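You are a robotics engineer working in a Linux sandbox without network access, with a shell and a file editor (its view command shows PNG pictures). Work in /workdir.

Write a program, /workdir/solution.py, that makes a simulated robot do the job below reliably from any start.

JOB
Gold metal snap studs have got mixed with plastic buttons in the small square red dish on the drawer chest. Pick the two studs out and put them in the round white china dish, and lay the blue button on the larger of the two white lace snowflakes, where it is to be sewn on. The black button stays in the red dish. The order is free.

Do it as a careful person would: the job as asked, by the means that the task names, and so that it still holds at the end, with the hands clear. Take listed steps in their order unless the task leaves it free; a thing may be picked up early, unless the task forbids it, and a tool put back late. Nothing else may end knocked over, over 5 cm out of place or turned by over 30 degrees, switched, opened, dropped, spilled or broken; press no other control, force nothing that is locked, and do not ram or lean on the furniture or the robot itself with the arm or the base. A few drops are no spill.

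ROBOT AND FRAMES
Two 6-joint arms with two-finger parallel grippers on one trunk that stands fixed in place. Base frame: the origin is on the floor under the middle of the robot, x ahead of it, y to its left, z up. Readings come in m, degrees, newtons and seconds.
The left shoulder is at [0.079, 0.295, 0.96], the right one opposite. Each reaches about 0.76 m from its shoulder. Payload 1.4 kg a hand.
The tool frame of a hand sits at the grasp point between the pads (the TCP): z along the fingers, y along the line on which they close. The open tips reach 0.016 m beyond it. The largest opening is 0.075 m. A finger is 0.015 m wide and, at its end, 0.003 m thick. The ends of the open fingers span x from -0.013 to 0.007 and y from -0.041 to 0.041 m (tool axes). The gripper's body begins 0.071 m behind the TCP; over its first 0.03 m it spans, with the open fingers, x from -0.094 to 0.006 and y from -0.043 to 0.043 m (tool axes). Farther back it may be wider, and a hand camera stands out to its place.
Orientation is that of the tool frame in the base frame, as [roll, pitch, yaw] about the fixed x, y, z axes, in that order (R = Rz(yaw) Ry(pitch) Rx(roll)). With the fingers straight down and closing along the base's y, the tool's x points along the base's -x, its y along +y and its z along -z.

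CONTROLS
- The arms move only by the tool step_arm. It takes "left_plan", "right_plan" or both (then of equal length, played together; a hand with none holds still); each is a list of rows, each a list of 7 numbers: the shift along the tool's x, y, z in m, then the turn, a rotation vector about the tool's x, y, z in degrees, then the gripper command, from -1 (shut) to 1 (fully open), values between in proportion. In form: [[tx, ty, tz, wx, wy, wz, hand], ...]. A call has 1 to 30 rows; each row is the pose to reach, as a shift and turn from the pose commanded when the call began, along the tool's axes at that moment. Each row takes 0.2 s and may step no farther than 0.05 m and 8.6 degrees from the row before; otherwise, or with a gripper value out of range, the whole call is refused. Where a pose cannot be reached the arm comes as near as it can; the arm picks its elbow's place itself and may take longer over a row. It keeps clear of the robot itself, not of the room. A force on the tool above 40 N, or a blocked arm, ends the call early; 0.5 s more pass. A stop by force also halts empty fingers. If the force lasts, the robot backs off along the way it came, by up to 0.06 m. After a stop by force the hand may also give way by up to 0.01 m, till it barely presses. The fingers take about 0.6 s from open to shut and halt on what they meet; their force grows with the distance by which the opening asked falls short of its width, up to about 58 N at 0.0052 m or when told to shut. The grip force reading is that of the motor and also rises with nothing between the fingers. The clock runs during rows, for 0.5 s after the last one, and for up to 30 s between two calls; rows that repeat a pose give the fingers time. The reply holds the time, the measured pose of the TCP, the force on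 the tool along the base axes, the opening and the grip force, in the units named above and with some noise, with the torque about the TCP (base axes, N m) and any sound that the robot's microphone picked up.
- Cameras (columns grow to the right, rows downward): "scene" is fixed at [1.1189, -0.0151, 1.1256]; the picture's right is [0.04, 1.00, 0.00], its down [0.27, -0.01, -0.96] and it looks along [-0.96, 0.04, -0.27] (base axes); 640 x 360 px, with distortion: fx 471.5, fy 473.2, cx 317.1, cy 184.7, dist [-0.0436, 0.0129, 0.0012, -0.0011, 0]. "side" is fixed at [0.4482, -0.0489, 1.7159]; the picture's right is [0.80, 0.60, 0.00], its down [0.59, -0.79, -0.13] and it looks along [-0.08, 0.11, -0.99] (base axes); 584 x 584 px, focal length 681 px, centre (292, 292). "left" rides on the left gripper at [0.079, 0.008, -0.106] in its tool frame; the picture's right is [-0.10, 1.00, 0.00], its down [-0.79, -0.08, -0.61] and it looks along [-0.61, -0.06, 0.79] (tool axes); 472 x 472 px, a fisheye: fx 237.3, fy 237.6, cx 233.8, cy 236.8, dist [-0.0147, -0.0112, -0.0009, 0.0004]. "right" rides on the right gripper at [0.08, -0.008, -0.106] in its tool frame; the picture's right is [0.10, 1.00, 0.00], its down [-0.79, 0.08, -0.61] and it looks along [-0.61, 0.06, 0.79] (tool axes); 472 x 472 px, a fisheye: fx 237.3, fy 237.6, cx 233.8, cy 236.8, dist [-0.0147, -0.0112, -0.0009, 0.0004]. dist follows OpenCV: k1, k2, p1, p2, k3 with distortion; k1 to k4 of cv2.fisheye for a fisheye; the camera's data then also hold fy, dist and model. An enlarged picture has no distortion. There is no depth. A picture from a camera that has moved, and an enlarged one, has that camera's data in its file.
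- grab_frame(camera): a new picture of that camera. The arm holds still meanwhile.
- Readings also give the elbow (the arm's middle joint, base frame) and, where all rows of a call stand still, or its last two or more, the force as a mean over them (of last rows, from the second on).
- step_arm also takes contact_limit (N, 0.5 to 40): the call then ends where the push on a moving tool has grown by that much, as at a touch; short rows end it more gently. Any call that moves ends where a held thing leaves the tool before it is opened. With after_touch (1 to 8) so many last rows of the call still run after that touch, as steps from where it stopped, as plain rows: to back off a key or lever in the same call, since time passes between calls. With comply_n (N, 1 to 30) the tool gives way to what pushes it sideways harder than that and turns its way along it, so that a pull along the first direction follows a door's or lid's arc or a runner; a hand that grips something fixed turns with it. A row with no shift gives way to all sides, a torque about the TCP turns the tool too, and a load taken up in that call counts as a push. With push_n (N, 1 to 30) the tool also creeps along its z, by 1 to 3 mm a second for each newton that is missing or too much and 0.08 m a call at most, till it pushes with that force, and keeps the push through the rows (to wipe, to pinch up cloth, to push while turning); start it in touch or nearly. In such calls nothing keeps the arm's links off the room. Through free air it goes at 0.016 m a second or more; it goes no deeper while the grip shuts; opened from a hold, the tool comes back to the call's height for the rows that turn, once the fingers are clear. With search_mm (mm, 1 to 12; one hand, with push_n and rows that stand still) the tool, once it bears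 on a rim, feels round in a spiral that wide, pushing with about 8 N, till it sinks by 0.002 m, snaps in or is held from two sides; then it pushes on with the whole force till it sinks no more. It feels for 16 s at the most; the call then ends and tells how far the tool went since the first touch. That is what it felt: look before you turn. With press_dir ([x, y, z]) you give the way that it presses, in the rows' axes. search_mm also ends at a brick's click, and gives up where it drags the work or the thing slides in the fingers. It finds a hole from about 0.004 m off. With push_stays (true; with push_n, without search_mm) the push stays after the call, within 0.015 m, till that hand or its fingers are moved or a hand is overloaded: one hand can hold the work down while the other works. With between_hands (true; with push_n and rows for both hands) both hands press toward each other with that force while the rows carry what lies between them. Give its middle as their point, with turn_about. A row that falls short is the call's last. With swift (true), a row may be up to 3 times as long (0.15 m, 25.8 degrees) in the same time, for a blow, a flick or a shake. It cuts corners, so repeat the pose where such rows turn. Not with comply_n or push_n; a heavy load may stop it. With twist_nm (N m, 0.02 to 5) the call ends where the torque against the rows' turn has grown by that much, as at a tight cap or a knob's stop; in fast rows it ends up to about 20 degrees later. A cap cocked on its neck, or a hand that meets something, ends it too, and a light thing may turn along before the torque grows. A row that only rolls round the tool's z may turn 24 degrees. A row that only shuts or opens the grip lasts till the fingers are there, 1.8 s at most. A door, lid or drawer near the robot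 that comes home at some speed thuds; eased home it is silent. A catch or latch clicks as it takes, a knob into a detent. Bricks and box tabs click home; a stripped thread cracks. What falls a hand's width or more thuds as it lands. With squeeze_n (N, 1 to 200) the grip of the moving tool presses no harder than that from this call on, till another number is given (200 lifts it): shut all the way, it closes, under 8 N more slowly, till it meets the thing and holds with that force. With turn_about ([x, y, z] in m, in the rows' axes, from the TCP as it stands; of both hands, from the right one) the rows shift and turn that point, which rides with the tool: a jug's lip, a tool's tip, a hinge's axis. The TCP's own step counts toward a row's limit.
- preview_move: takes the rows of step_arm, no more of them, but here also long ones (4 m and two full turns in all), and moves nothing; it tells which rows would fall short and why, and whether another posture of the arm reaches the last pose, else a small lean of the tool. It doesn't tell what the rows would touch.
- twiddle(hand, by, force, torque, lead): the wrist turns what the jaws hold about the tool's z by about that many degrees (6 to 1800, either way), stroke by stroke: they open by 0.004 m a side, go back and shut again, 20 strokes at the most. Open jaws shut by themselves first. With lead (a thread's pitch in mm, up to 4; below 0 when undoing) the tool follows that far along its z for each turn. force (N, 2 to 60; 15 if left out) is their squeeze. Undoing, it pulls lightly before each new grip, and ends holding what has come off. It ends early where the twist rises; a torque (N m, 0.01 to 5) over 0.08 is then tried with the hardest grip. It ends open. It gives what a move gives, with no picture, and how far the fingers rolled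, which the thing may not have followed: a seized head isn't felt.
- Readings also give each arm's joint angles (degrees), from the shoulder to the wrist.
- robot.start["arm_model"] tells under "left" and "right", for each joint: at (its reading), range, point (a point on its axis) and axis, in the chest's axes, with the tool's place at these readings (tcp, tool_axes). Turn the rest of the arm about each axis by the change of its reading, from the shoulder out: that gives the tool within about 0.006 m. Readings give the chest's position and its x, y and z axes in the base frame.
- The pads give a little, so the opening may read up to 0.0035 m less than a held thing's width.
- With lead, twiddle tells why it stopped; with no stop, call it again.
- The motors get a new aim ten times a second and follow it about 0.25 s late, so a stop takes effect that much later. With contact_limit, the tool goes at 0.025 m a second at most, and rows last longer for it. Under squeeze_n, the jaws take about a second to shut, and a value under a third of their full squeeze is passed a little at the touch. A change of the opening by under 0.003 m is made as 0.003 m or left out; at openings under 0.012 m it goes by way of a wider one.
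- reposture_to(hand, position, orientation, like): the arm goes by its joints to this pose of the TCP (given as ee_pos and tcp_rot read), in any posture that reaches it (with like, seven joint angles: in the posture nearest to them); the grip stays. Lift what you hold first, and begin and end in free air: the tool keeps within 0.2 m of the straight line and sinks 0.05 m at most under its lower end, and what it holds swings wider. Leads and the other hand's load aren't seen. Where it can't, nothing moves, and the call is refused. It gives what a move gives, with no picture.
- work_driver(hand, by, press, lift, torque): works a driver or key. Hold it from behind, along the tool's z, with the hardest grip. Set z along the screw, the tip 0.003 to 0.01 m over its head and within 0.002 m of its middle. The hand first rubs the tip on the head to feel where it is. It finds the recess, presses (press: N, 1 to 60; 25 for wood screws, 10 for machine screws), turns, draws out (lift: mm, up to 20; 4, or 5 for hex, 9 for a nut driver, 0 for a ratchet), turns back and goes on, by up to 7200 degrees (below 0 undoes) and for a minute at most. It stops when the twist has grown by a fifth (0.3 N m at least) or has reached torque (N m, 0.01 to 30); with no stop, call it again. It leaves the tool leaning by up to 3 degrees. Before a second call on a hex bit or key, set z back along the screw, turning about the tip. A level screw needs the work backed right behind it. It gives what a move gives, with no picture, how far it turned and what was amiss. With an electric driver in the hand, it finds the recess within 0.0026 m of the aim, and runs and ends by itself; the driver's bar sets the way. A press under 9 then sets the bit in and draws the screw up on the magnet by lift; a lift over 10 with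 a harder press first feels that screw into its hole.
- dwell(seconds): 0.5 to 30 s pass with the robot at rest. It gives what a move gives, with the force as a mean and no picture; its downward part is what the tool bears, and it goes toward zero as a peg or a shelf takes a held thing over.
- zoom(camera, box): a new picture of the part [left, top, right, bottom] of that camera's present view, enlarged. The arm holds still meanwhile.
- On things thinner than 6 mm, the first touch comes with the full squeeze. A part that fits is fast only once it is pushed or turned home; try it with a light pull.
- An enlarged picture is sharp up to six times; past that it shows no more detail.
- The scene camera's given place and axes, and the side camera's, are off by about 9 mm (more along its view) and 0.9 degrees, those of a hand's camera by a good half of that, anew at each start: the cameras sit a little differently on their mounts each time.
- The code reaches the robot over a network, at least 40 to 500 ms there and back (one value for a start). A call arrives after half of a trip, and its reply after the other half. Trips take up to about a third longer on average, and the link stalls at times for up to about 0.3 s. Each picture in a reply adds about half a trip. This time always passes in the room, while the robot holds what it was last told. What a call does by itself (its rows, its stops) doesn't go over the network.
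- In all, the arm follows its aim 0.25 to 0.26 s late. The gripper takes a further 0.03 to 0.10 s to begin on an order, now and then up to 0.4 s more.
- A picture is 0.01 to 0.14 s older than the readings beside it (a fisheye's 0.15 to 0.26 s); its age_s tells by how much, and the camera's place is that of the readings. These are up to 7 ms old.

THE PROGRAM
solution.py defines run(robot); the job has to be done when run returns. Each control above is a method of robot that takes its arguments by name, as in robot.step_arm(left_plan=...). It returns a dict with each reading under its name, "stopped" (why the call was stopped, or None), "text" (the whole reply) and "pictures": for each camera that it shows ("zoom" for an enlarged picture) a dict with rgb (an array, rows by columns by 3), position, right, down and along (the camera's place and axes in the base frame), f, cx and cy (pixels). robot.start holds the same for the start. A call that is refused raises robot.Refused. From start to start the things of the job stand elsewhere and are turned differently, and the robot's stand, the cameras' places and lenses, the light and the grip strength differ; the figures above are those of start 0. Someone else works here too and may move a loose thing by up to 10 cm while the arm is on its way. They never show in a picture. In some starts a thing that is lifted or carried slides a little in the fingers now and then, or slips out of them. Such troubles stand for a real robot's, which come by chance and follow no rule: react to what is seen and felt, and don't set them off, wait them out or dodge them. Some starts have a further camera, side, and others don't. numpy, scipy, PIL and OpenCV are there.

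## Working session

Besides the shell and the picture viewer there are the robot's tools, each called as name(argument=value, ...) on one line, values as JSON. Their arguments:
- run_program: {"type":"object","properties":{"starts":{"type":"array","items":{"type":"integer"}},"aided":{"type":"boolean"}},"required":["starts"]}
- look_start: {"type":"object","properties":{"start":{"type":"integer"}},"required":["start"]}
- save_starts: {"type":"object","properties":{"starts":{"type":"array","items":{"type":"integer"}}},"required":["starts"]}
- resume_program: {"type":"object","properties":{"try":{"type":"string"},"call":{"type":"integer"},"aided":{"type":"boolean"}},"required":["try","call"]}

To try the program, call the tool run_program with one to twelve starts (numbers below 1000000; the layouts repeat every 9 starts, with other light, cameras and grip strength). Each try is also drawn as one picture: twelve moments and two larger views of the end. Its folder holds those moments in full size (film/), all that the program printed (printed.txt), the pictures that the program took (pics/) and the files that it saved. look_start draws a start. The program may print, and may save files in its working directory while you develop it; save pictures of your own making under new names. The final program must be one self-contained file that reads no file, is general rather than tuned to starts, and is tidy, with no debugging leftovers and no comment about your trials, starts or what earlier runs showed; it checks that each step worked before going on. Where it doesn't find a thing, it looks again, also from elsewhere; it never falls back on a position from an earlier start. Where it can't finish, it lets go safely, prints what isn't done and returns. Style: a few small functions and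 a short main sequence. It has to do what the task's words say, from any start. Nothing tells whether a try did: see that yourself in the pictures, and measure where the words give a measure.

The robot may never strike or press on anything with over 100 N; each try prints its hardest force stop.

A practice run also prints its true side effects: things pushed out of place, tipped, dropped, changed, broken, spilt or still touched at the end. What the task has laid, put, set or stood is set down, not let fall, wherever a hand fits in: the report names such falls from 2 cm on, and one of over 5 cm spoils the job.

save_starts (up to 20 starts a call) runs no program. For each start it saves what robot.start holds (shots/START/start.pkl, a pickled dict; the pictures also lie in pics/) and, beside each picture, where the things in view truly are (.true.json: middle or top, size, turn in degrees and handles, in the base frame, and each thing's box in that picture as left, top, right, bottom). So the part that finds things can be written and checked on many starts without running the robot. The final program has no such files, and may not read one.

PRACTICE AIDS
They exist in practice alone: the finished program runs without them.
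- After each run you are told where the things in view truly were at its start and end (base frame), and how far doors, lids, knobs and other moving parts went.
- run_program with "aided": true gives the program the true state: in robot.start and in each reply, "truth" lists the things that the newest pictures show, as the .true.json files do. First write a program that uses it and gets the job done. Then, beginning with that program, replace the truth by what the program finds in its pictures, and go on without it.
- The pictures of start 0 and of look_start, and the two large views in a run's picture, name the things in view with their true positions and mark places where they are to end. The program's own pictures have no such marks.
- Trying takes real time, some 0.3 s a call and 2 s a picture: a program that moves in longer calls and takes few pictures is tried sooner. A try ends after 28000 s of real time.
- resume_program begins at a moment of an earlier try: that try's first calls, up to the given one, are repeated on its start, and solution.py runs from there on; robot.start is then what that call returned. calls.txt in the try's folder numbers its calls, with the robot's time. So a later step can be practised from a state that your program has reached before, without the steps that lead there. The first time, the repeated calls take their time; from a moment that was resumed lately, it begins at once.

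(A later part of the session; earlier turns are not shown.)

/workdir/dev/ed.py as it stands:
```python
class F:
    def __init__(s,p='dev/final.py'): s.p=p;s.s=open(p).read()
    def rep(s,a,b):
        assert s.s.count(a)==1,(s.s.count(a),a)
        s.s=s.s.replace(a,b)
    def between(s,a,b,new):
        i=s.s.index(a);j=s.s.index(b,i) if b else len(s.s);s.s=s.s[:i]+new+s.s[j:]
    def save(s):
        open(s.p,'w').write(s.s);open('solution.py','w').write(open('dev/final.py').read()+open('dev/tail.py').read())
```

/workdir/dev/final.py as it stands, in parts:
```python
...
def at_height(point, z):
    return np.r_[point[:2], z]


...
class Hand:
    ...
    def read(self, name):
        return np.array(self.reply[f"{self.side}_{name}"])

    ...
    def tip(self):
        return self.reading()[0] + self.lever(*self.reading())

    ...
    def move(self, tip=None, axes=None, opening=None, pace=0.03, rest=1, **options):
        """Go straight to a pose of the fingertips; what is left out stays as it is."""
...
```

run_program(starts=[41,57,61,62,63,64,65,66,67,68,69])

```text
start 41: the program ran to its end; ended at 308 s after 186 calls; force stops 0; side effects: none; picture: runs/024_start41/film.png
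truly, at the start (base frame, m): snap stud middle [0.432, 0.028, 0.767], turned -90.0 degrees; bead dish middle [0.462, -0.196, 0.78], turned 99.0 degrees; snap stud middle [0.432, -0.008, 0.767], turned -90.0 degrees; button middle [0.468, -0.008, 0.767], turned -90.0 degrees; large lace snowflake middle [0.47, 0.191, 0.763], turned -78.0 degrees; stud dish middle [0.45, 0.01, 0.767], turned -90.0 degrees; button middle [0.468, 0.028, 0.766], turned -90.0 degrees; small lace snowflake middle [0.516, 0.095, 0.763], turned -85.0 degrees; christmas stocking middle [0.55, -0.061, 0.762], its own corners [[0.562, 0.169, 0.763], [0.432, -0.215, 0.766], [0.731, -0.004, 0.763], [0.643, 0.124, 0.764]], 100% lying open; top chest drawer middle [0.568, 0.03, 0.684], slid to 0.0 (shut 0.0, open 0.344); lace bowl middle [0.68, -0.191, 0.778], turned -78.0 degrees; quilted placemat middle [0.68, 0.127, 0.761], its own corners [[0.472, 0.275, 0.762], [0.614, -0.104, 0.762], [0.899, -0.018, 0.762], [0.744, 0.36, 0.762]], 100% lying open; tumbler ruler middle [0.733, 0.151, 0.859], turned -62.0 degrees
truly, at the end (base frame, m): snap stud middle [0.459, -0.195, 0.771], turned -85.0 degrees; bead dish middle [0.462, -0.197, 0.78], turned 100.0 degrees; snap stud middle [0.469, -0.211, 0.771], turned -126.0 degrees; button middle [0.469, 0.192, 0.767], turned -9.0 degrees; large lace snowflake middle [0.47, 0.191, 0.763], turned -78.0 degrees; small lace snowflake middle [0.516, 0.095, 0.763], turned -85.0 degrees; lace house middle [0.574, -0.493, 0.813], turned -57.0 degrees; button middle [0.47, 0.031, 0.766], turned -89.0 degrees; stud dish middle [0.454, 0.014, 0.767], turned -91.0 degrees; table runner middle [0.493, -0.555, 0.746], its own corners [[0.04, -0.378, 0.746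], [0.04, -0.74, 0.746], [0.946, -0.74, 0.746], [0.946, -0.362, 0.746]], 100% lying open; christmas stocking middle [0.55, -0.061, 0.762], its own corners [[0.562, 0.169, 0.763], [0.432, -0.216, 0.766], [0.731, -0.004, 0.763], [0.643, 0.124, 0.764]], 100% lying open; lace card middle [0.698, -0.464, 0.819], turned -90.0 degrees; lace bowl middle [0.68, -0.191, 0.778], turned -78.0 degrees
truly, parts that move: top chest drawer slides from 0 (shut) to 344 (open) mm: 0 at the start, 0 to 0 on the way, 0 at the end; second chest drawer slides from 0 (shut) to 344 (open) mm: 0 at the start, 0 to 0 on the way, 0 at the end; third chest drawer slides from 0 (shut) to 344 (open) mm: 0 at the start, 0 to 0 on the way, 0 at the end

start 57: the program ran to its end; ended at 227 s after 207 calls; force stops 0; side effects: none; picture: runs/024_start57/film.png
truly, at the start (base frame, m): snap stud middle [0.432, 0.028, 0.767], turned -90.0 degrees; bead dish middle [0.448, -0.206, 0.78], turned -4.0 degrees; snap stud middle [0.432, -0.008, 0.767], turned -90.0 degrees; button middle [0.468, -0.008, 0.767], turned -90.0 degrees; large lace snowflake middle [0.47, 0.191, 0.763], turned -78.0 degrees; stud dish middle [0.45, 0.01, 0.767], turned -90.0 degrees; button middle [0.468, 0.028, 0.766], turned -90.0 degrees; christmas stocking middle [0.55, -0.06, 0.762], its own corners [[0.562, 0.169, 0.763], [0.434, -0.212, 0.761], [0.731, -0.004, 0.763], [0.643, 0.124, 0.764]], 100% lying open; small lace snowflake middle [0.516, 0.095, 0.763], turned -85.0 degrees; top chest drawer middle [0.568, 0.03, 0.684], slid to 0.0 (shut 0.0, open 0.344); lace bowl middle [0.68, -0.191, 0.778], turned -78.0 degrees
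truly, at the end (base frame, m): snap stud middle [0.443, -0.207, 0.771], turned -86.0 degrees; bead dish middle [0.448, -0.206, 0.78], turned -4.0 degrees; snap stud middle [0.453, -0.197, 0.771], turned -166.0 degrees; button middle [0.471, 0.19, 0.767], turned -9.0 degrees; large lace snowflake middle [0.469, 0.191, 0.763], turned -78.0 degrees; small lace snowflake middle [0.516, 0.095, 0.763], turned -85.0 degrees; lace house middle [0.574, -0.493, 0.813], turned -57.0 degrees; button middle [0.471, 0.031, 0.766], turned -90.0 degrees; stud dish middle [0.454, 0.015, 0.767], turned -91.0 degrees; table runner middle [0.493, -0.555, 0.746], its own corners [[0.04, -0.378, 0.746], [0.04, -0.74, 0.746], [0.946, -0.74, 0.746], [0.946, -0.362, 0.746]], 100% lying open; christmas stocking middle [0.55, -0.06, 0.762], its own corners [[0.562, 0.169, 0.763], [0.434, -0.212, 0.761], [0.731, -0.004, 0.763], [0.643, 0.124, 0.764]], 100% lying open; lace card middle [0.698, -0.464, 0.819], turned -90.0 degrees; lace bowl middle [0.68, -0.191, 0.778], turned -78.0 degrees
truly, parts that move: top chest drawer slides from 0 (shut) to 344 (open) mm: 0 at the start, 0 to 0 on the way, 0 at the end; second chest drawer slides from 0 (shut) to 344 (open) mm: 0 at the start, 0 to 0 on the way, 0 at the end; third chest drawer slides from 0 (shut) to 344 (open) mm: 0 at the start, 0 to 0 on the way, 0 at the end

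start 61: the program ran to its end; ended at 257 s after 188 calls; force stops 0; side effects: none; picture: runs/024_start61/film.png
truly, at the start (base frame, m): snap stud middle [0.382, -0.022, 0.767], turned -90.0 degrees; bead dish middle [0.412, -0.277, 0.779], turned 5.0 degrees; snap stud middle [0.382, -0.058, 0.767], turned -90.0 degrees; button middle [0.418, -0.058, 0.767], turned -90.0 degrees; large lace snowflake middle [0.42, 0.141, 0.763], turned -78.0 degrees; stud dish middle [0.4, -0.04, 0.767], turned -90.0 degrees; button middle [0.418, -0.022, 0.766], turned -90.0 degrees; small lace snowflake middle [0.466, 0.045, 0.763], turned -85.0 degrees; christmas stocking middle [0.5, -0.111, 0.762], its own corners [[0.512, 0.119, 0.763], [0.382, -0.266, 0.761], [0.681, -0.054, 0.763], [0.593, 0.074, 0.764]], 100% lying open; top chest drawer middle [0.518, -0.02, 0.684], slid to 0.0 (shut 0.0, open 0.344); lace bowl middle [0.63, -0.241, 0.778], turned -78.0 degrees; quilted placemat middle [0.63, 0.077, 0.761], its own corners [[0.422, 0.225, 0.762], [0.564, -0.154, 0.762], [0.849, -0.068, 0.762], [0.694, 0.31, 0.762]], 100% lying open; tumbler ruler middle [0.683, 0.101, 0.859], turned -62.0 degrees
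truly, at the end (base frame, m): snap stud middle [0.402, -0.29, 0.77], turned -88.0 degrees; bead dish middle [0.412, -0.277, 0.779], turned 5.0 degrees; snap stud middle [0.397, -0.272, 0.771], turned -126.0 degrees; button middle [0.423, 0.139, 0.767], turned -20.0 degrees; large lace snowflake middle [0.42, 0.141, 0.763], turned -78.0 degrees; christmas stocking middle [0.5, -0.111, 0.762], its own corners [[0.512, 0.119, 0.763], [0.382, -0.266, 0.761], [0.681, -0.054, 0.763], [0.592, 0.074, 0.764]], 100% lying open; stud dish middle [0.408, -0.036, 0.767], turned -91.0 degrees; small lace snowflake middle [0.466, 0.045, 0.763], turned -85.0 degrees; button middle [0.425, -0.02, 0.766], turned -90.0 degrees; lace house middle [0.524, -0.543, 0.813], turned -57.0 degrees; lace bowl middle [0.63, -0.241, 0.778], turned -78.0 degrees; lace card middle [0.648, -0.514, 0.819], turned -90.0 degrees; table runner middle [0.443, -0.605, 0.746], its own corners [[-0.01, -0.427, 0.746], [-0.01, -0.79, 0.746], [0.896, -0.79, 0.746], [0.896, -0.412, 0.746]], 100% lying open; tumbler ruler middle [0.683, 0.101, 0.859], turned -62.0 degrees; quilted placemat middle [0.63, 0.077, 0.761], its own corners [[0.422, 0.225, 0.762], [0.564, -0.154, 0.762], [0.849, -0.068, 0.762], [0.694, 0.31, 0.762]], 100% lying open; wrought easel middle [0.697, 0.104, 0.887], turned -62.0 degrees
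truly, parts that move: top chest drawer slides from 0 (shut) to 344 (open) mm: 0 at the start, 0 to 0 on the way, 0 at the end; second chest drawer slides from 0 (shut) to 344 (open) mm: 0 at the start, 0 to 0 on the way, 0 at the end; third chest drawer slides from 0 (shut) to 344 (open) mm: 0 at the start, 0 to 0 on the way, 0 at the end

start 62: the program ran to its end; ended at 224 s after 192 calls; force stops 0; side effects: none; picture: runs/024_start62/film.png
truly, at the start (base frame, m): snap stud middle [0.432, -0.022, 0.766], turned -90.0 degrees; bead dish middle [0.464, -0.243, 0.78], turned -82.0 degrees; snap stud middle [0.432, -0.058, 0.767], turned -90.0 degrees; button middle [0.468, -0.058, 0.766], turned -90.0 degrees; large lace snowflake middle [0.47, 0.141, 0.763], turned -78.0 degrees; stud dish middle [0.45, -0.04, 0.766], turned -90.0 degrees; button middle [0.468, -0.022, 0.766], turned -90.0 degrees; small lace snowflake middle [0.516, 0.045, 0.763], turned -85.0 degrees; christmas stocking middle [0.55, -0.111, 0.762], its own corners [[0.562, 0.119, 0.763], [0.43, -0.266, 0.762], [0.731, -0.054, 0.763], [0.643, 0.074, 0.764]], 100% lying open; top chest drawer middle [0.568, -0.02, 0.684], slid to 0.0 (shut 0.0, open 0.344); tumbler ruler middle [0.733, 0.101, 0.859], turned -62.0 degrees; quilted placemat middle [0.68, 0.077, 0.761], its own corners [[0.472, 0.225, 0.762], [0.614, -0.154, 0.762], [0.899, -0.068, 0.762], [0.744, 0.31, 0.762]], 100% lying open; lace bowl middle [0.68, -0.241, 0.778], turned -78.0 degrees
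truly, at the end (base frame, m): snap stud middle [0.458, -0.25, 0.771], turned -74.0 degrees; bead dish middle [0.464, -0.243, 0.78], turned -82.0 degrees; snap stud middle [0.461, -0.23, 0.771], turned -164.0 degrees; button middle [0.469, 0.14, 0.767], turned -21.0 degrees; large lace snowflake middle [0.47, 0.141, 0.763], turned -78.0 degrees; stud dish middle [0.452, -0.036, 0.767], turned -93.0 degrees; christmas stocking middle [0.55, -0.111, 0.762], its own corners [[0.562, 0.119, 0.763], [0.43, -0.266, 0.762], [0.731, -0.054, 0.763], [0.643, 0.074, 0.764]], 100% lying open; button middle [0.47, -0.021, 0.766], turned -92.0 degrees; small lace snowflake middle [0.516, 0.045, 0.763], turned -85.0 degrees; lace house middle [0.574, -0.543, 0.813], turned -57.0 degrees; lace bowl middle [0.68, -0.241, 0.778], turned -78.0 degrees; table runner middle [0.493, -0.605, 0.746], its own corners [[0.04, -0.428, 0.746], [0.04, -0.79, 0.746], [0.946, -0.79, 0.746], [0.946, -0.412, 0.746]], 100% lying open; lace card middle [0.698, -0.514, 0.819], turned -90.0 degrees
truly, parts that move: top chest drawer slides from 0 (shut) to 344 (open) mm: 0 at the start, 0 to 0 on the way, 0 at the end; second chest drawer slides from 0 (shut) to 344 (open) mm: 0 at the start, 0 to 0 on the way, 0 at the end; third chest drawer slides from 0 (shut) to 344 (open) mm: 0 at the start, 0 to 0 on the way, 0 at the end; fourth chest drawer slides from 0 (shut) to 344 (open) mm: -0 at the start, -0 to -0 on the way, -0 at the end

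start 63: the program ran to its end; ended at 214 s after 186 calls; force stops 0; side effects: none; picture: runs/024_start63/film.png
truly, at the start (base frame, m): snap stud middle [0.432, 0.078, 0.766], turned -90.0 degrees; bead dish middle [0.447, -0.167, 0.78], turned -96.0 degrees; snap stud middle [0.432, 0.042, 0.767], turned -90.0 degrees; button middle [0.468, 0.042, 0.766], turned -90.0 degrees; large lace snowflake middle [0.47, 0.241, 0.763], turned -78.0 degrees; stud dish middle [0.45, 0.06, 0.766], turned -90.0 degrees; button middle [0.468, 0.078, 0.766], turned -90.0 degrees; small lace snowflake middle [0.516, 0.146, 0.763], turned -85.0 degrees; christmas stocking middle [0.55, -0.01, 0.762], its own corners [[0.562, 0.219, 0.763], [0.434, -0.162, 0.761], [0.731, 0.046, 0.763], [0.643, 0.174, 0.764]], 100% lying open; top chest drawer middle [0.568, 0.08, 0.684], slid to 0.0 (shut 0.0, open 0.344)
truly, at the end (base frame, m): snap stud middle [0.442, -0.171, 0.77], turned -26.0 degrees; bead dish middle [0.447, -0.167, 0.78], turned -96.0 degrees; snap stud middle [0.446, -0.158, 0.771], turned -155.0 degrees; button middle [0.473, 0.239, 0.767], turned -8.0 degrees; large lace snowflake middle [0.47, 0.241, 0.763], turned -78.0 degrees; small lace snowflake middle [0.516, 0.146, 0.763], turned -85.0 degrees; lace house middle [0.574, -0.443, 0.813], turned -57.0 degrees; button middle [0.476, 0.081, 0.766], turned -92.0 degrees; stud dish middle [0.461, 0.064, 0.766], turned -93.0 degrees; table runner middle [0.493, -0.505, 0.746], its own corners [[0.04, -0.328, 0.746], [0.04, -0.69, 0.746], [0.946, -0.69, 0.746], [0.946, -0.312, 0.746]], 100% lying open; lace card middle [0.698, -0.414, 0.819], turned -90.0 degrees; christmas stocking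 middle [0.55, -0.011, 0.762], its own corners [[0.562, 0.219, 0.763], [0.434, -0.162, 0.761], [0.731, 0.046, 0.763], [0.642, 0.174, 0.764]], 100% lying open; lace bowl middle [0.68, -0.141, 0.778], turned -78.0 degrees; tumbler ruler middle [0.733, 0.201, 0.859], turned -62.0 degrees
truly, parts that move: top chest drawer slides from 0 (shut) to 344 (open) mm: 0 at the start, 0 to 0 on the way, 0 at the end; second chest drawer slides from 0 (shut) to 344 (open) mm: 0 at the start, 0 to 0 on the way, 0 at the end; third chest drawer slides from 0 (shut) to 344 (open) mm: 0 at the start, 0 to 0 on the way, 0 at the end

start 64: the program ran to its end; ended at 207 s after 189 calls; force stops 0; side effects: none; picture: runs/024_start64/film.png
truly, at the start (base frame, m): snap stud middle [0.432, 0.028, 0.767], turned -90.0 degrees; bead dish middle [0.46, -0.198, 0.78], turned 158.0 degrees; snap stud middle [0.432, -0.008, 0.767], turned -90.0 degrees; button middle [0.468, -0.008, 0.767], turned -90.0 degrees; large lace snowflake middle [0.47, 0.191, 0.763], turned -78.0 degrees; stud dish middle [0.45, 0.01, 0.767], turned -90.0 degrees; button middle [0.468, 0.028, 0.766], turned -90.0 degrees; small lace snowflake middle [0.516, 0.095, 0.763], turned -85.0 degrees; christmas stocking middle [0.55, -0.061, 0.762], its own corners [[0.562, 0.169, 0.763], [0.431, -0.216, 0.762], [0.731, -0.004, 0.763], [0.643, 0.124, 0.764]], 100% lying open; top chest drawer middle [0.568, 0.03, 0.684], slid to 0.0 (shut 0.0, open 0.344); quilted placemat middle [0.68, 0.127, 0.761], its own corners [[0.472, 0.275, 0.762], [0.614, -0.104, 0.762], [0.899, -0.018, 0.762], [0.744, 0.36, 0.762]], 100% lying open; lace bowl middle [0.68, -0.191, 0.778], turned -78.0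 degrees; tumbler ruler middle [0.733, 0.151, 0.859], turned -62.0 degrees
truly, at the end (base frame, m): snap stud middle [0.451, -0.201, 0.771], turned -78.0 degrees; bead dish middle [0.46, -0.198, 0.78], turned 158.0 degrees; snap stud middle [0.46, -0.188, 0.771], turned -126.0 degrees; button middle [0.47, 0.191, 0.767], turned -16.0 degrees; large lace snowflake middle [0.469, 0.19, 0.763], turned -78.0 degrees; small lace snowflake middle [0.516, 0.095, 0.763], turned -85.0 degrees; lace house middle [0.574, -0.493, 0.813], turned -57.0 degrees; button middle [0.469, 0.03, 0.767], turned -92.0 degrees; stud dish middle [0.453, 0.014, 0.767], turned -92.0 degrees; table runner middle [0.493, -0.555, 0.746], its own corners [[0.04, -0.378, 0.746], [0.04, -0.74, 0.746], [0.946, -0.74, 0.746], [0.946, -0.362, 0.746]], 100% lying open; christmas stocking middle [0.55, -0.061, 0.762], its own corners [[0.562, 0.169, 0.763], [0.431, -0.216, 0.762], [0.731, -0.004, 0.763], [0.643, 0.124, 0.764]], 100% lying open; lace card middle [0.698, -0.464, 0.819], turned -90.0 degrees; lace bowl middle [0.68, -0.191, 0.778], turned -78.0 degrees
truly, parts that move: top chest drawer slides from 0 (shut) to 344 (open) mm: 0 at the start, 0 to 0 on the way, 0 at the end; second chest drawer slides from 0 (shut) to 344 (open) mm: 0 at the start, 0 to 0 on the way, 0 at the end; third chest drawer slides from 0 (shut) to 344 (open) mm: 0 at the start, 0 to 0 on the way, 0 at the end

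start 65: the program ran to its end; ended at 252 s after 186 calls; force stops 0; side effects: none; picture: runs/024_start65/film.png
truly, at the start (base frame, m): snap stud middle [0.382, 0.028, 0.767], turned -90.0 degrees; bead dish middle [0.408, -0.201, 0.78], turned 67.0 degrees; snap stud middle [0.382, -0.008, 0.767], turned -90.0 degrees; button middle [0.418, -0.008, 0.767], turned -90.0 degrees; large lace snowflake middle [0.42, 0.191, 0.763], turned -78.0 degrees; button middle [0.418, 0.028, 0.766], turned -90.0 degrees; stud dish middle [0.4, 0.01, 0.767], turned -90.0 degrees; small lace snowflake middle [0.466, 0.096, 0.763], turned -85.0 degrees; christmas stocking middle [0.5, -0.06, 0.762], its own corners [[0.512, 0.169, 0.763], [0.382, -0.214, 0.763], [0.681, -0.004, 0.763], [0.593, 0.124, 0.764]], 100% lying open; top chest drawer middle [0.518, 0.03, 0.684], slid to 0.0 (shut 0.0, open 0.344); tumbler ruler middle [0.683, 0.151, 0.859], turned -62.0 degrees; quilted placemat middle [0.63, 0.127, 0.761], its own corners [[0.422, 0.275, 0.762], [0.564, -0.104, 0.762], [0.849, -0.018, 0.762], [0.694, 0.36, 0.762]], 100% lying open; lace bowl middle [0.63, -0.191, 0.778], turned -78.0 degrees; wrought easel middle [0.697, 0.154, 0.887], turned -62.0 degrees; second chest drawer middle [0.518, 0.03, 0.601], slid to 0.0 (shut 0.0, open 0.344)
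truly, at the end (base frame, m): snap stud middle [0.403, -0.188, 0.771], turned -66.0 degrees; bead dish middle [0.408, -0.201, 0.78], turned 67.0 degrees; snap stud middle [0.404, -0.205, 0.771], turned -117.0 degrees; button middle [0.427, 0.189, 0.767], turned -13.0 degrees; large lace snowflake middle [0.42, 0.191, 0.763], turned -78.0 degrees; small lace snowflake middle [0.466, 0.096, 0.763], turned -85.0 degrees; lace house middle [0.524, -0.493, 0.813], turned -57.0 degrees; button middle [0.417, 0.032, 0.766], turned -90.0 degrees; stud dish middle [0.4, 0.016, 0.767], turned -91.0 degrees; table runner middle [0.443, -0.555, 0.746], its own corners [[-0.01, -0.378, 0.746], [-0.01, -0.74, 0.746], [0.896, -0.74, 0.746], [0.896, -0.362, 0.746]], 100% lying open; christmas stocking middle [0.5, -0.06, 0.762], its own corners [[0.512, 0.169, 0.763], [0.382, -0.214, 0.763], [0.681, -0.004, 0.763], [0.593, 0.124, 0.764]], 100% lying open; lace card middle [0.648, -0.464, 0.819], turned -90.0 degrees; lace bowl middle [0.63, -0.191, 0.778], turned -78.0 degrees; tumbler ruler middle [0.683, 0.151, 0.859], turned -62.0 degrees; quilted placemat middle [0.63, 0.127, 0.761], its own corners [[0.422, 0.275, 0.762], [0.564, -0.104, 0.762], [0.849, -0.018, 0.762], [0.694, 0.36, 0.762]], 100% lying open; wrought easel middle [0.697, 0.154, 0.887], turned -62.0 degrees
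truly, parts that move: top chest drawer slides from 0 (shut) to 344 (open) mm: 0 at the start, 0 to 0 on the way, 0 at the end; second chest drawer slides from 0 (shut) to 344 (open) mm: 0 at the start, 0 to 0 on the way, 0 at the end; third chest drawer slides from 0 (shut) to 344 (open) mm: 0 at the start, 0 to 0 on the way, 0 at the end

start 66: the program ran to its end; ended at 256 s after 185 calls; force stops 0; side effects: none; picture: runs/024_start66/film.png
truly, at the start (base frame, m): snap stud middle [0.432, 0.028, 0.767], turned -90.0 degrees; bead dish middle [0.448, -0.206, 0.78], turned -4.0 degrees; snap stud middle [0.432, -0.008, 0.767], turned -90.0 degrees; button middle [0.468, -0.008, 0.767], turned -90.0 degrees; large lace snowflake middle [0.47, 0.191, 0.763], turned -78.0 degrees; stud dish middle [0.45, 0.01, 0.767], turned -90.0 degrees; button middle [0.468, 0.028, 0.766], turned -90.0 degrees; christmas stocking middle [0.55, -0.06, 0.762], its own corners [[0.562, 0.169, 0.763], [0.434, -0.212, 0.761], [0.731, -0.004, 0.763], [0.643, 0.124, 0.764]], 100% lying open; small lace snowflake middle [0.516, 0.095, 0.763], turned -85.0 degrees; top chest drawer middle [0.568, 0.03, 0.684], slid to 0.0 (shut 0.0, open 0.344); lace bowl middle [0.68, -0.191, 0.778], turned -78.0 degrees
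truly, at the end (base frame, m): snap stud middle [0.443, -0.209, 0.771], turned -83.0 degrees; bead dish middle [0.448, -0.206, 0.78], turned -4.0 degrees; snap stud middle [0.452, -0.194, 0.771], turned -119.0 degrees; button middle [0.469, 0.189, 0.767], turned -10.0 degrees; large lace snowflake middle [0.47, 0.191, 0.763], turned -78.0 degrees; small lace snowflake middle [0.516, 0.095, 0.763], turned -85.0 degrees; lace house middle [0.574, -0.493, 0.813], turned -57.0 degrees; button middle [0.464, 0.03, 0.766], turned -90.0 degrees; stud dish middle [0.447, 0.013, 0.767], turned -91.0 degrees; table runner middle [0.493, -0.555, 0.746], its own corners [[0.04, -0.378, 0.746], [0.04, -0.74, 0.746], [0.946, -0.74, 0.746], [0.946, -0.362, 0.746]], 100% lying open; christmas stocking middle [0.55, -0.06, 0.762], its own corners [[0.562, 0.169, 0.763], [0.434, -0.212, 0.761], [0.731, -0.004, 0.763], [0.643, 0.124, 0.764]], 100% lying open; lace card middle [0.698, -0.464, 0.819], turned -90.0 degrees; lace bowl middle [0.68, -0.191, 0.778], turned -78.0 degrees
truly, parts that move: top chest drawer slides from 0 (shut) to 344 (open) mm: 0 at the start, 0 to 0 on the way, 0 at the end; second chest drawer slides from 0 (shut) to 344 (open) mm: 0 at the start, 0 to 0 on the way, 0 at the end; third chest drawer slides from 0 (shut) to 344 (open) mm: 0 at the start, 0 to 0 on the way, 0 at the end

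start 67: the program ran to its end; ended at 284 s after 243 calls; force stops 0; side effects: none; picture: runs/024_start67/film.png
truly, at the start (base frame, m): snap stud middle [0.432, -0.022, 0.767], turned -90.0 degrees; bead dish middle [0.473, -0.259, 0.78], turned -176.0 degrees; snap stud middle [0.432, -0.058, 0.767], turned -90.0 degrees; button middle [0.468, -0.058, 0.767], turned -90.0 degrees; large lace snowflake middle [0.47, 0.141, 0.763], turned -78.0 degrees; button middle [0.468, -0.022, 0.766], turned -90.0 degrees; stud dish middle [0.45, -0.04, 0.767], turned -90.0 degrees; small lace snowflake middle [0.516, 0.045, 0.763], turned -85.0 degrees; christmas stocking middle [0.55, -0.111, 0.762], its own corners [[0.562, 0.119, 0.763], [0.431, -0.266, 0.762], [0.731, -0.054, 0.763], [0.643, 0.074, 0.764]], 100% lying open; lace bowl middle [0.68, -0.241, 0.778], turned -78.0 degrees; top chest drawer middle [0.568, -0.02, 0.684], slid to 0.0 (shut 0.0, open 0.344); tumbler ruler middle [0.733, 0.101, 0.859], turned -62.0 degrees; quilted placemat middle [0.68, 0.077, 0.761], its own corners [[0.472, 0.225, 0.762], [0.614, -0.154, 0.762], [0.899, -0.068, 0.762], [0.744, 0.31, 0.762]], 100% lying open
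truly, at the end (base frame, m): snap stud middle [0.474, -0.241, 0.772], turned -75.0 degrees; bead dish middle [0.473, -0.257, 0.78], turned -177.0 degrees; snap stud middle [0.468, -0.261, 0.771], turned -130.0 degrees; button middle [0.47, 0.14, 0.767], turned -21.0 degrees; large lace snowflake middle [0.47, 0.141, 0.763], turned -78.0 degrees; stud dish middle [0.454, -0.034, 0.766], turned -92.0 degrees; christmas stocking middle [0.55, -0.11, 0.762], its own corners [[0.562, 0.119, 0.763], [0.431, -0.266, 0.762], [0.731, -0.054, 0.763], [0.643, 0.074, 0.764]], 100% lying open; button middle [0.469, -0.017, 0.766], turned -90.0 degrees; small lace snowflake middle [0.516, 0.045, 0.763], turned -85.0 degrees; lace house middle [0.574, -0.543, 0.813], turned -57.0 degrees; table runner middle [0.493, -0.605, 0.746], its own corners [[0.04, -0.428, 0.746], [0.04, -0.79, 0.746], [0.946, -0.79, 0.746], [0.946, -0.412, 0.746]], 100% lying open; lace bowl middle [0.68, -0.241, 0.778], turned -78.0 degrees
truly, parts that move: top chest drawer slides from 0 (shut) to 344 (open) mm: 0 at the start, 0 to 0 on the way, 0 at the end; second chest drawer slides from 0 (shut) to 344 (open) mm: 0 at the start, 0 to 0 on the way, 0 at the end; third chest drawer slides from 0 (shut) to 344 (open) mm: 0 at the start, 0 to 0 on the way, 0 at the end; fourth chest drawer slides from 0 (shut) to 344 (open) mm: 0 at the start, 0 to 0 on the way, 0 at the end

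start 68: the program ran to its end; ended at 293 s after 240 calls; force stops 0; side effects: none; picture: runs/024_start68/film.png
truly, at the start (base frame, m): snap stud middle [0.432, 0.028, 0.767], turned -90.0 degrees; bead dish middle [0.462, -0.196, 0.78], turned 99.0 degrees; snap stud middle [0.432, -0.008, 0.767], turned -90.0 degrees; button middle [0.468, -0.008, 0.767], turned -90.0 degrees; large lace snowflake middle [0.47, 0.191, 0.763], turned -78.0 degrees; stud dish middle [0.45, 0.01, 0.767], turned -90.0 degrees; button middle [0.468, 0.028, 0.766], turned -90.0 degrees; small lace snowflake middle [0.516, 0.095, 0.763], turned -85.0 degrees; christmas stocking middle [0.55, -0.061, 0.762], its own corners [[0.562, 0.169, 0.763], [0.432, -0.215, 0.766], [0.731, -0.004, 0.763], [0.643, 0.124, 0.764]], 100% lying open; top chest drawer middle [0.568, 0.03, 0.684], slid to 0.0 (shut 0.0, open 0.344); lace bowl middle [0.68, -0.191, 0.778], turned -78.0 degrees; quilted placemat middle [0.68, 0.127, 0.761], its own corners [[0.472, 0.275, 0.762], [0.614, -0.104, 0.762], [0.899, -0.018, 0.762], [0.744, 0.36, 0.762]], 100% lying open; tumbler ruler middle [0.733, 0.151, 0.859], turned -62.0 degrees
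truly, at the end (base frame, m): snap stud middle [0.462, -0.198, 0.771], turned -101.0 degrees; bead dish middle [0.462, -0.197, 0.78], turned 100.0 degrees; snap stud middle [0.445, -0.198, 0.771], turned -158.0 degrees; button middle [0.472, 0.19, 0.767], turned -13.0 degrees; large lace snowflake middle [0.47, 0.191, 0.763], turned -78.0 degrees; small lace snowflake middle [0.516, 0.095, 0.763], turned -85.0 degrees; lace house middle [0.574, -0.493, 0.813], turned -57.0 degrees; button middle [0.471, 0.035, 0.766], turned -92.0 degrees; stud dish middle [0.453, 0.021, 0.766], turned -93.0 degrees; table runner middle [0.493, -0.555, 0.746], its own corners [[0.04, -0.378, 0.746], [0.04, -0.74, 0.746], [0.946, -0.74, 0.746], [0.946, -0.362, 0.746]], 100% lying open; christmas stocking middle [0.55, -0.061, 0.762], its own corners [[0.562, 0.169, 0.763], [0.432, -0.215, 0.766], [0.731, -0.004, 0.763], [0.643, 0.124, 0.764]], 100% lying open; lace card middle [0.698, -0.464, 0.819], turned -90.0 degrees; lace bowl middle [0.68, -0.191, 0.778], turned -78.0 degrees
truly, parts that move: top chest drawer slides from 0 (shut) to 344 (open) mm: 0 at the start, 0 to 0 on the way, 0 at the end; second chest drawer slides from 0 (shut) to 344 (open) mm: 0 at the start, 0 to 0 on the way, 0 at the end; third chest drawer slides from 0 (shut) to 344 (open) mm: 0 at the start, 0 to 0 on the way, 0 at the end

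start 69: the program ran to its end; ended at 245 s after 198 calls; force stops 0; side effects: none; picture: runs/024_start69/film.png
truly, at the start (base frame, m): snap stud middle [0.432, 0.028, 0.767], turned -90.0 degrees; bead dish middle [0.456, -0.233, 0.779], turned 114.0 degrees; snap stud middle [0.432, -0.008, 0.767], turned -90.0 degrees; button middle [0.468, -0.008, 0.767], turned -90.0 degrees; large lace snowflake middle [0.47, 0.191, 0.763], turned -78.0 degrees; stud dish middle [0.45, 0.01, 0.767], turned -90.0 degrees; button middle [0.468, 0.028, 0.766], turned -90.0 degrees; small lace snowflake middle [0.516, 0.095, 0.763], turned -85.0 degrees; christmas stocking middle [0.55, -0.06, 0.762], its own corners [[0.562, 0.169, 0.763], [0.432, -0.216, 0.761], [0.731, -0.004, 0.763], [0.643, 0.124, 0.764]], 100% lying open; top chest drawer middle [0.568, 0.03, 0.684], slid to 0.0 (shut 0.0, open 0.344)
truly, at the end (base frame, m): snap stud middle [0.45, -0.236, 0.77], turned -82.0 degrees; bead dish middle [0.456, -0.233, 0.779], turned 114.0 degrees; snap stud middle [0.465, -0.242, 0.77], turned -128.0 degrees; button middle [0.476, 0.189, 0.767], turned -16.0 degrees; large lace snowflake middle [0.47, 0.191, 0.763], turned -78.0 degrees; small lace snowflake middle [0.516, 0.095, 0.763], turned -85.0 degrees; lace house middle [0.574, -0.493, 0.813], turned -57.0 degrees; button middle [0.466, 0.026, 0.766], turned -90.0 degrees; stud dish middle [0.448, 0.008, 0.767], turned -90.0 degrees; table runner middle [0.493, -0.555, 0.746], its own corners [[0.04, -0.378, 0.746], [0.04, -0.74, 0.746], [0.946, -0.74, 0.746], [0.946, -0.362, 0.746]], 100% lying open; christmas stocking middle [0.55, -0.061, 0.762], its own corners [[0.562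, 0.169, 0.763], [0.432, -0.216, 0.761], [0.731, -0.004, 0.763], [0.643, 0.124, 0.764]], 100% lying open; lace card middle [0.698, -0.464, 0.819], turned -90.0 degrees; lace bowl middle [0.68, -0.191, 0.778], turned -78.0 degrees
truly, parts that move: top chest drawer slides from 0 (shut) to 344 (open) mm: 0 at the start, 0 to 0 on the way, 0 at the end; second chest drawer slides from 0 (shut) to 344 (open) mm: 0 at the start, 0 to 0 on the way, 0 at the end; third chest drawer slides from 0 (shut) to 344 (open) mm: 0 at the start, 0 to 0 on the way, 0 at the end
```

```bash
cd /workdir; cat runs/024_*/printed.txt | head; for d in runs/024_*; do echo -n "$d "; grep -A4 "holds_blue want" $d/notes.txt | grep want | sed -E 's/.* ([a-z_]+) want.* at \[([^]]*)\].*/\1 \2/' | awk '{printf "%s %s; ", $1,$4}'; echo; done; for n in 57 67 68 63; do cat runs/024_start$n/brief.txt | sed -E 's/rel z/down/g'; done
```

```text
runs/024_start41 holds_blue 790.7; carry 783.2; carry 784.; 
runs/024_start57 holds_blue 788.; carry 783.5; carry 784.4; 
runs/024_start61 holds_blue 787.6; carry 785.8; carry 783.5; 
runs/024_start62 holds_blue 797.3; carry 788.7; carry 791.6; 
runs/024_start63 holds_blue 787.9; carry 787.6; carry 786.1; 
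runs/024_start64 holds_blue 792.5; carry 782.2; carry 785.; 
runs/024_start65 holds_blue 784.; carry 778.7; carry 781.1; 
runs/024_start66 holds_blue 786.1; carry 785.3; carry 785.8; 
runs/024_start67 holds_blue 800.2; carry 779.8; rise 785.1; 
runs/024_start68 holds_blue 786.8; carry 784.6; carry 784.1; 
runs/024_start69 holds_blue 791.6; carry 781.8; rise 783.3; 

  right table 761 sag [-0.4  1.5  1.5] eye [  61.5   -8.6 -114.3] | n=0 | 
    t29 loose [426.5  30.7 763.3] | r0.1 yaw-40 lean2 b3 op23 | z764.9 | shut g11.8 | rel [ 0.9 -0.8  0.7] g11.8 | carry [ 436.9 -208.6  768.2] g11.8 | down770.2 F1.1 | n=1 | 
    t79 loose [426.3  -2.3 765.2] | r0.2 yaw50 lean2 b3 op21 | z764.1 | z764.1 | shut g11.5 | rel [3.8 0.4 0.7] g11.5 | carry [ 447.9 -198.6  767. ] g11.5 | down768.1 F-0.1 | n=2 | 
  left table 762 sag [ 1.3 -4.1 -1.8] eye [  76.4    6.6 -119.4] | n=0 | 
    t170 loose [486.7  -4.2 765.2] | r0.2 yaw-60 lean13 b4 op29 | z764.3 | shut g20.9 | rel [3.3 0.9 2. ] g20.9 | blue True | carry [482.7 194.5 765.2] g20.9 | down765.4 F0.8 | n=1 | n=1

  right table 758 sag [-0.3  0.7  2.7] eye [  72.9   -6.3 -123.8] | n=0 | 
    t32 loose [430.1 -52.4 761.8] | r0.2 yaw10 lean4 b2 op22 | z764.2 | z764.3 | shut g11.8 | rel [ 2.4 -0.5  0.7] g11.8 | carry [ 465.2 -258.7  767.2] g11.8 | down768.1 F2.2 | n=1 | 
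    t108 loose [428.8 -17.2 764.2] | r0.1 yaw-40 lean2 b3 op23 | z764.2 | shut g11.7 | rel [3.8 1.  0.7] g11.7 | carry [ 471.2 -240.7  767.4] g11.7 | down768.1 F2.7 | n=2 | 
  left table 762 sag [-0.3 -1.4  0.2] eye [  75.5    4.7 -125.4] | n=0 | 
    t197 loose [472.8 -58.1 769.8] | r0.2 yaw-50 lean18 b3 op30 | z765.8 | z765.6 | shut g20.7 | rel [ 0.6 -0.9  2. ] g20.7 | blue True | carry [473.3 139.1 767. ] g20.7 | down768.1 F0.8 | n=1 | n=1

  right table 757 sag [-1.8  4.3  1.1] eye [  74.8   -6.3 -119.4] | n=0 | 
    t31 loose [419.7  32.3 765.8] | r0.1 yaw-40 lean2 b3 op23 | z766.6 | shut g11.6 | STOP 57.2 rise stopped in row 3 (right hand): the held thing left [424.6  30.6 776.2] | LOST 57.2 rise [424.6  30.6 776.2] | rel [2.3 0.6 0.7] g0.0 | carry None g0.0 | n=0 | 
    t67 loose [421.7  34.3 766.2] | r0.1 yaw-30 lean2 b3 op23 | z765.4 | shut g11.6 | rel [4.1 1.3 0.7] g8.2 | carry [ 444.8 -202.1  768.4] g8.2 | down770.9 F1.3 | n=1 | 
    t126 loose [417.5   6.8 765.4] | r0.2 yaw40 lean2 b3 op22 | z763.9 | shut g11.9 | rel [4.3 0.7 0.7] g11.9 | carry [ 430.8 -201.1  767.1] g11.9 | down768.0 F2.8 | n=2 | 
  left table 760 sag [ 1.1 -2.4 -1.9] eye [  76.1    6.9 -126.8] | n=0 | 
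    t213 loose [470.4  -0.6 767.6] | r0.3 yaw-60 lean8 b6 op29 | z764.3 | z764.4 | shut g20.7 | rel [5.4 2.8 2. ] g20.7 | blue True | carry [476.7 193.3 765.3] g20.7 | down765.2 F0.7 | n=1 | n=1

  right table 756 sag [ 1.4  4.4 -1.5] eye [  76.5  -10.2 -124.5] | n=0 | 
    t31 loose [416.   87.5 766.4] | r0.2 yaw-90 lean2 b3 op22 | z766.7 | shut g11.9 | rel [ 2.7 -0.6  0.7] g11.9 | carry [ 425.2 -165.3  769.8] g11.9 | down769.0 F1.1 | n=1 | 
    t87 loose [417.8  55.  766.8] | r0.4 yaw40 lean4 b2 op20 | z765.6 | shut g11.5 | rel [1.7 0.8 0.7] g11.5 | carry [ 433.2 -153.3  768.7] g11.5 | down770.1 F0.3 | n=2 | 
  left table 762 sag [-1.   1.   0.9] eye [  75.8    9.2 -112.6] | n=0 | 
    t160 loose [471.8  38.  764.7] | r0.1 yaw-60 lean2 b7 op30 | z766.5 | shut g20.6 | rel [5.5 0.8 2. ] g20.6 | blue True | carry [465.7 237.4 767.4] g20.6 | down768.2 F-0.8 | n=1 | n=1
```

```bash
cd /workdir; python - <<'E'
import sys; sys.path.insert(0,'dev')
from ed import F
f=F()
f.rep("""        hand.move(at_height(stop, hand.table + height), Rotation.from_rotvec(part * turn).as_matrix() @ hand.axes,
                  pace=0.02)
""","""        stop[2] = max(hand.table + height, hand.tip[2] - 0.005)  # a soft arm overshoots a steep descent
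        hand.move(stop, Rotation.from_rotvec(part * turn).as_matrix() @ hand.axes, pace=0.02)
""")
f.save()
E
cp dev/final.py solution.py; awk 'length>120' solution.py; wc -l solution.py; python - <<'E'
import ast,re
s=open('/workdir/solution.py').read();t=ast.parse(s)
names=[n.name for n in ast.walk(t) if isinstance(n,(ast.FunctionDef,ast.ClassDef))]+[x.id for n in t.body if isinstance(n,ast.Assign) for x in ast.walk(n.targets[0]) if isinstance(x,ast.Name)]
print('unused:',[n for n in names if len(re.findall(r'\b'+n+r'\b',s))<2])
for fn in ast.walk(t):
    if isinstance(fn,ast.FunctionDef):
        st={x.id for x in ast.walk(fn) if isinstance(x,ast.Name) and isinstance(x.ctx,ast.Store)}|{a.arg for a in fn.args.args}
        ld={x.id for x in ast.walk(fn) if isinstance(x,ast.Name) and isinstance(x.ctx,ast.Load)}
        if st-ld-{'_'}: print(fn.name,st-ld)
E
grep -nE "truth|open\(|pickle|print" solution.py
```

```text
813 solution.py
unused: ['run', 'ground']
796:            print("Not done: the black button is not to be seen in the red dish.")
798:        print(f"Trouble while moving the {item.name}: {trouble}.")
813:        print(f"Not done: a {item.name} is not to be seen at the {goal.name}.")
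```

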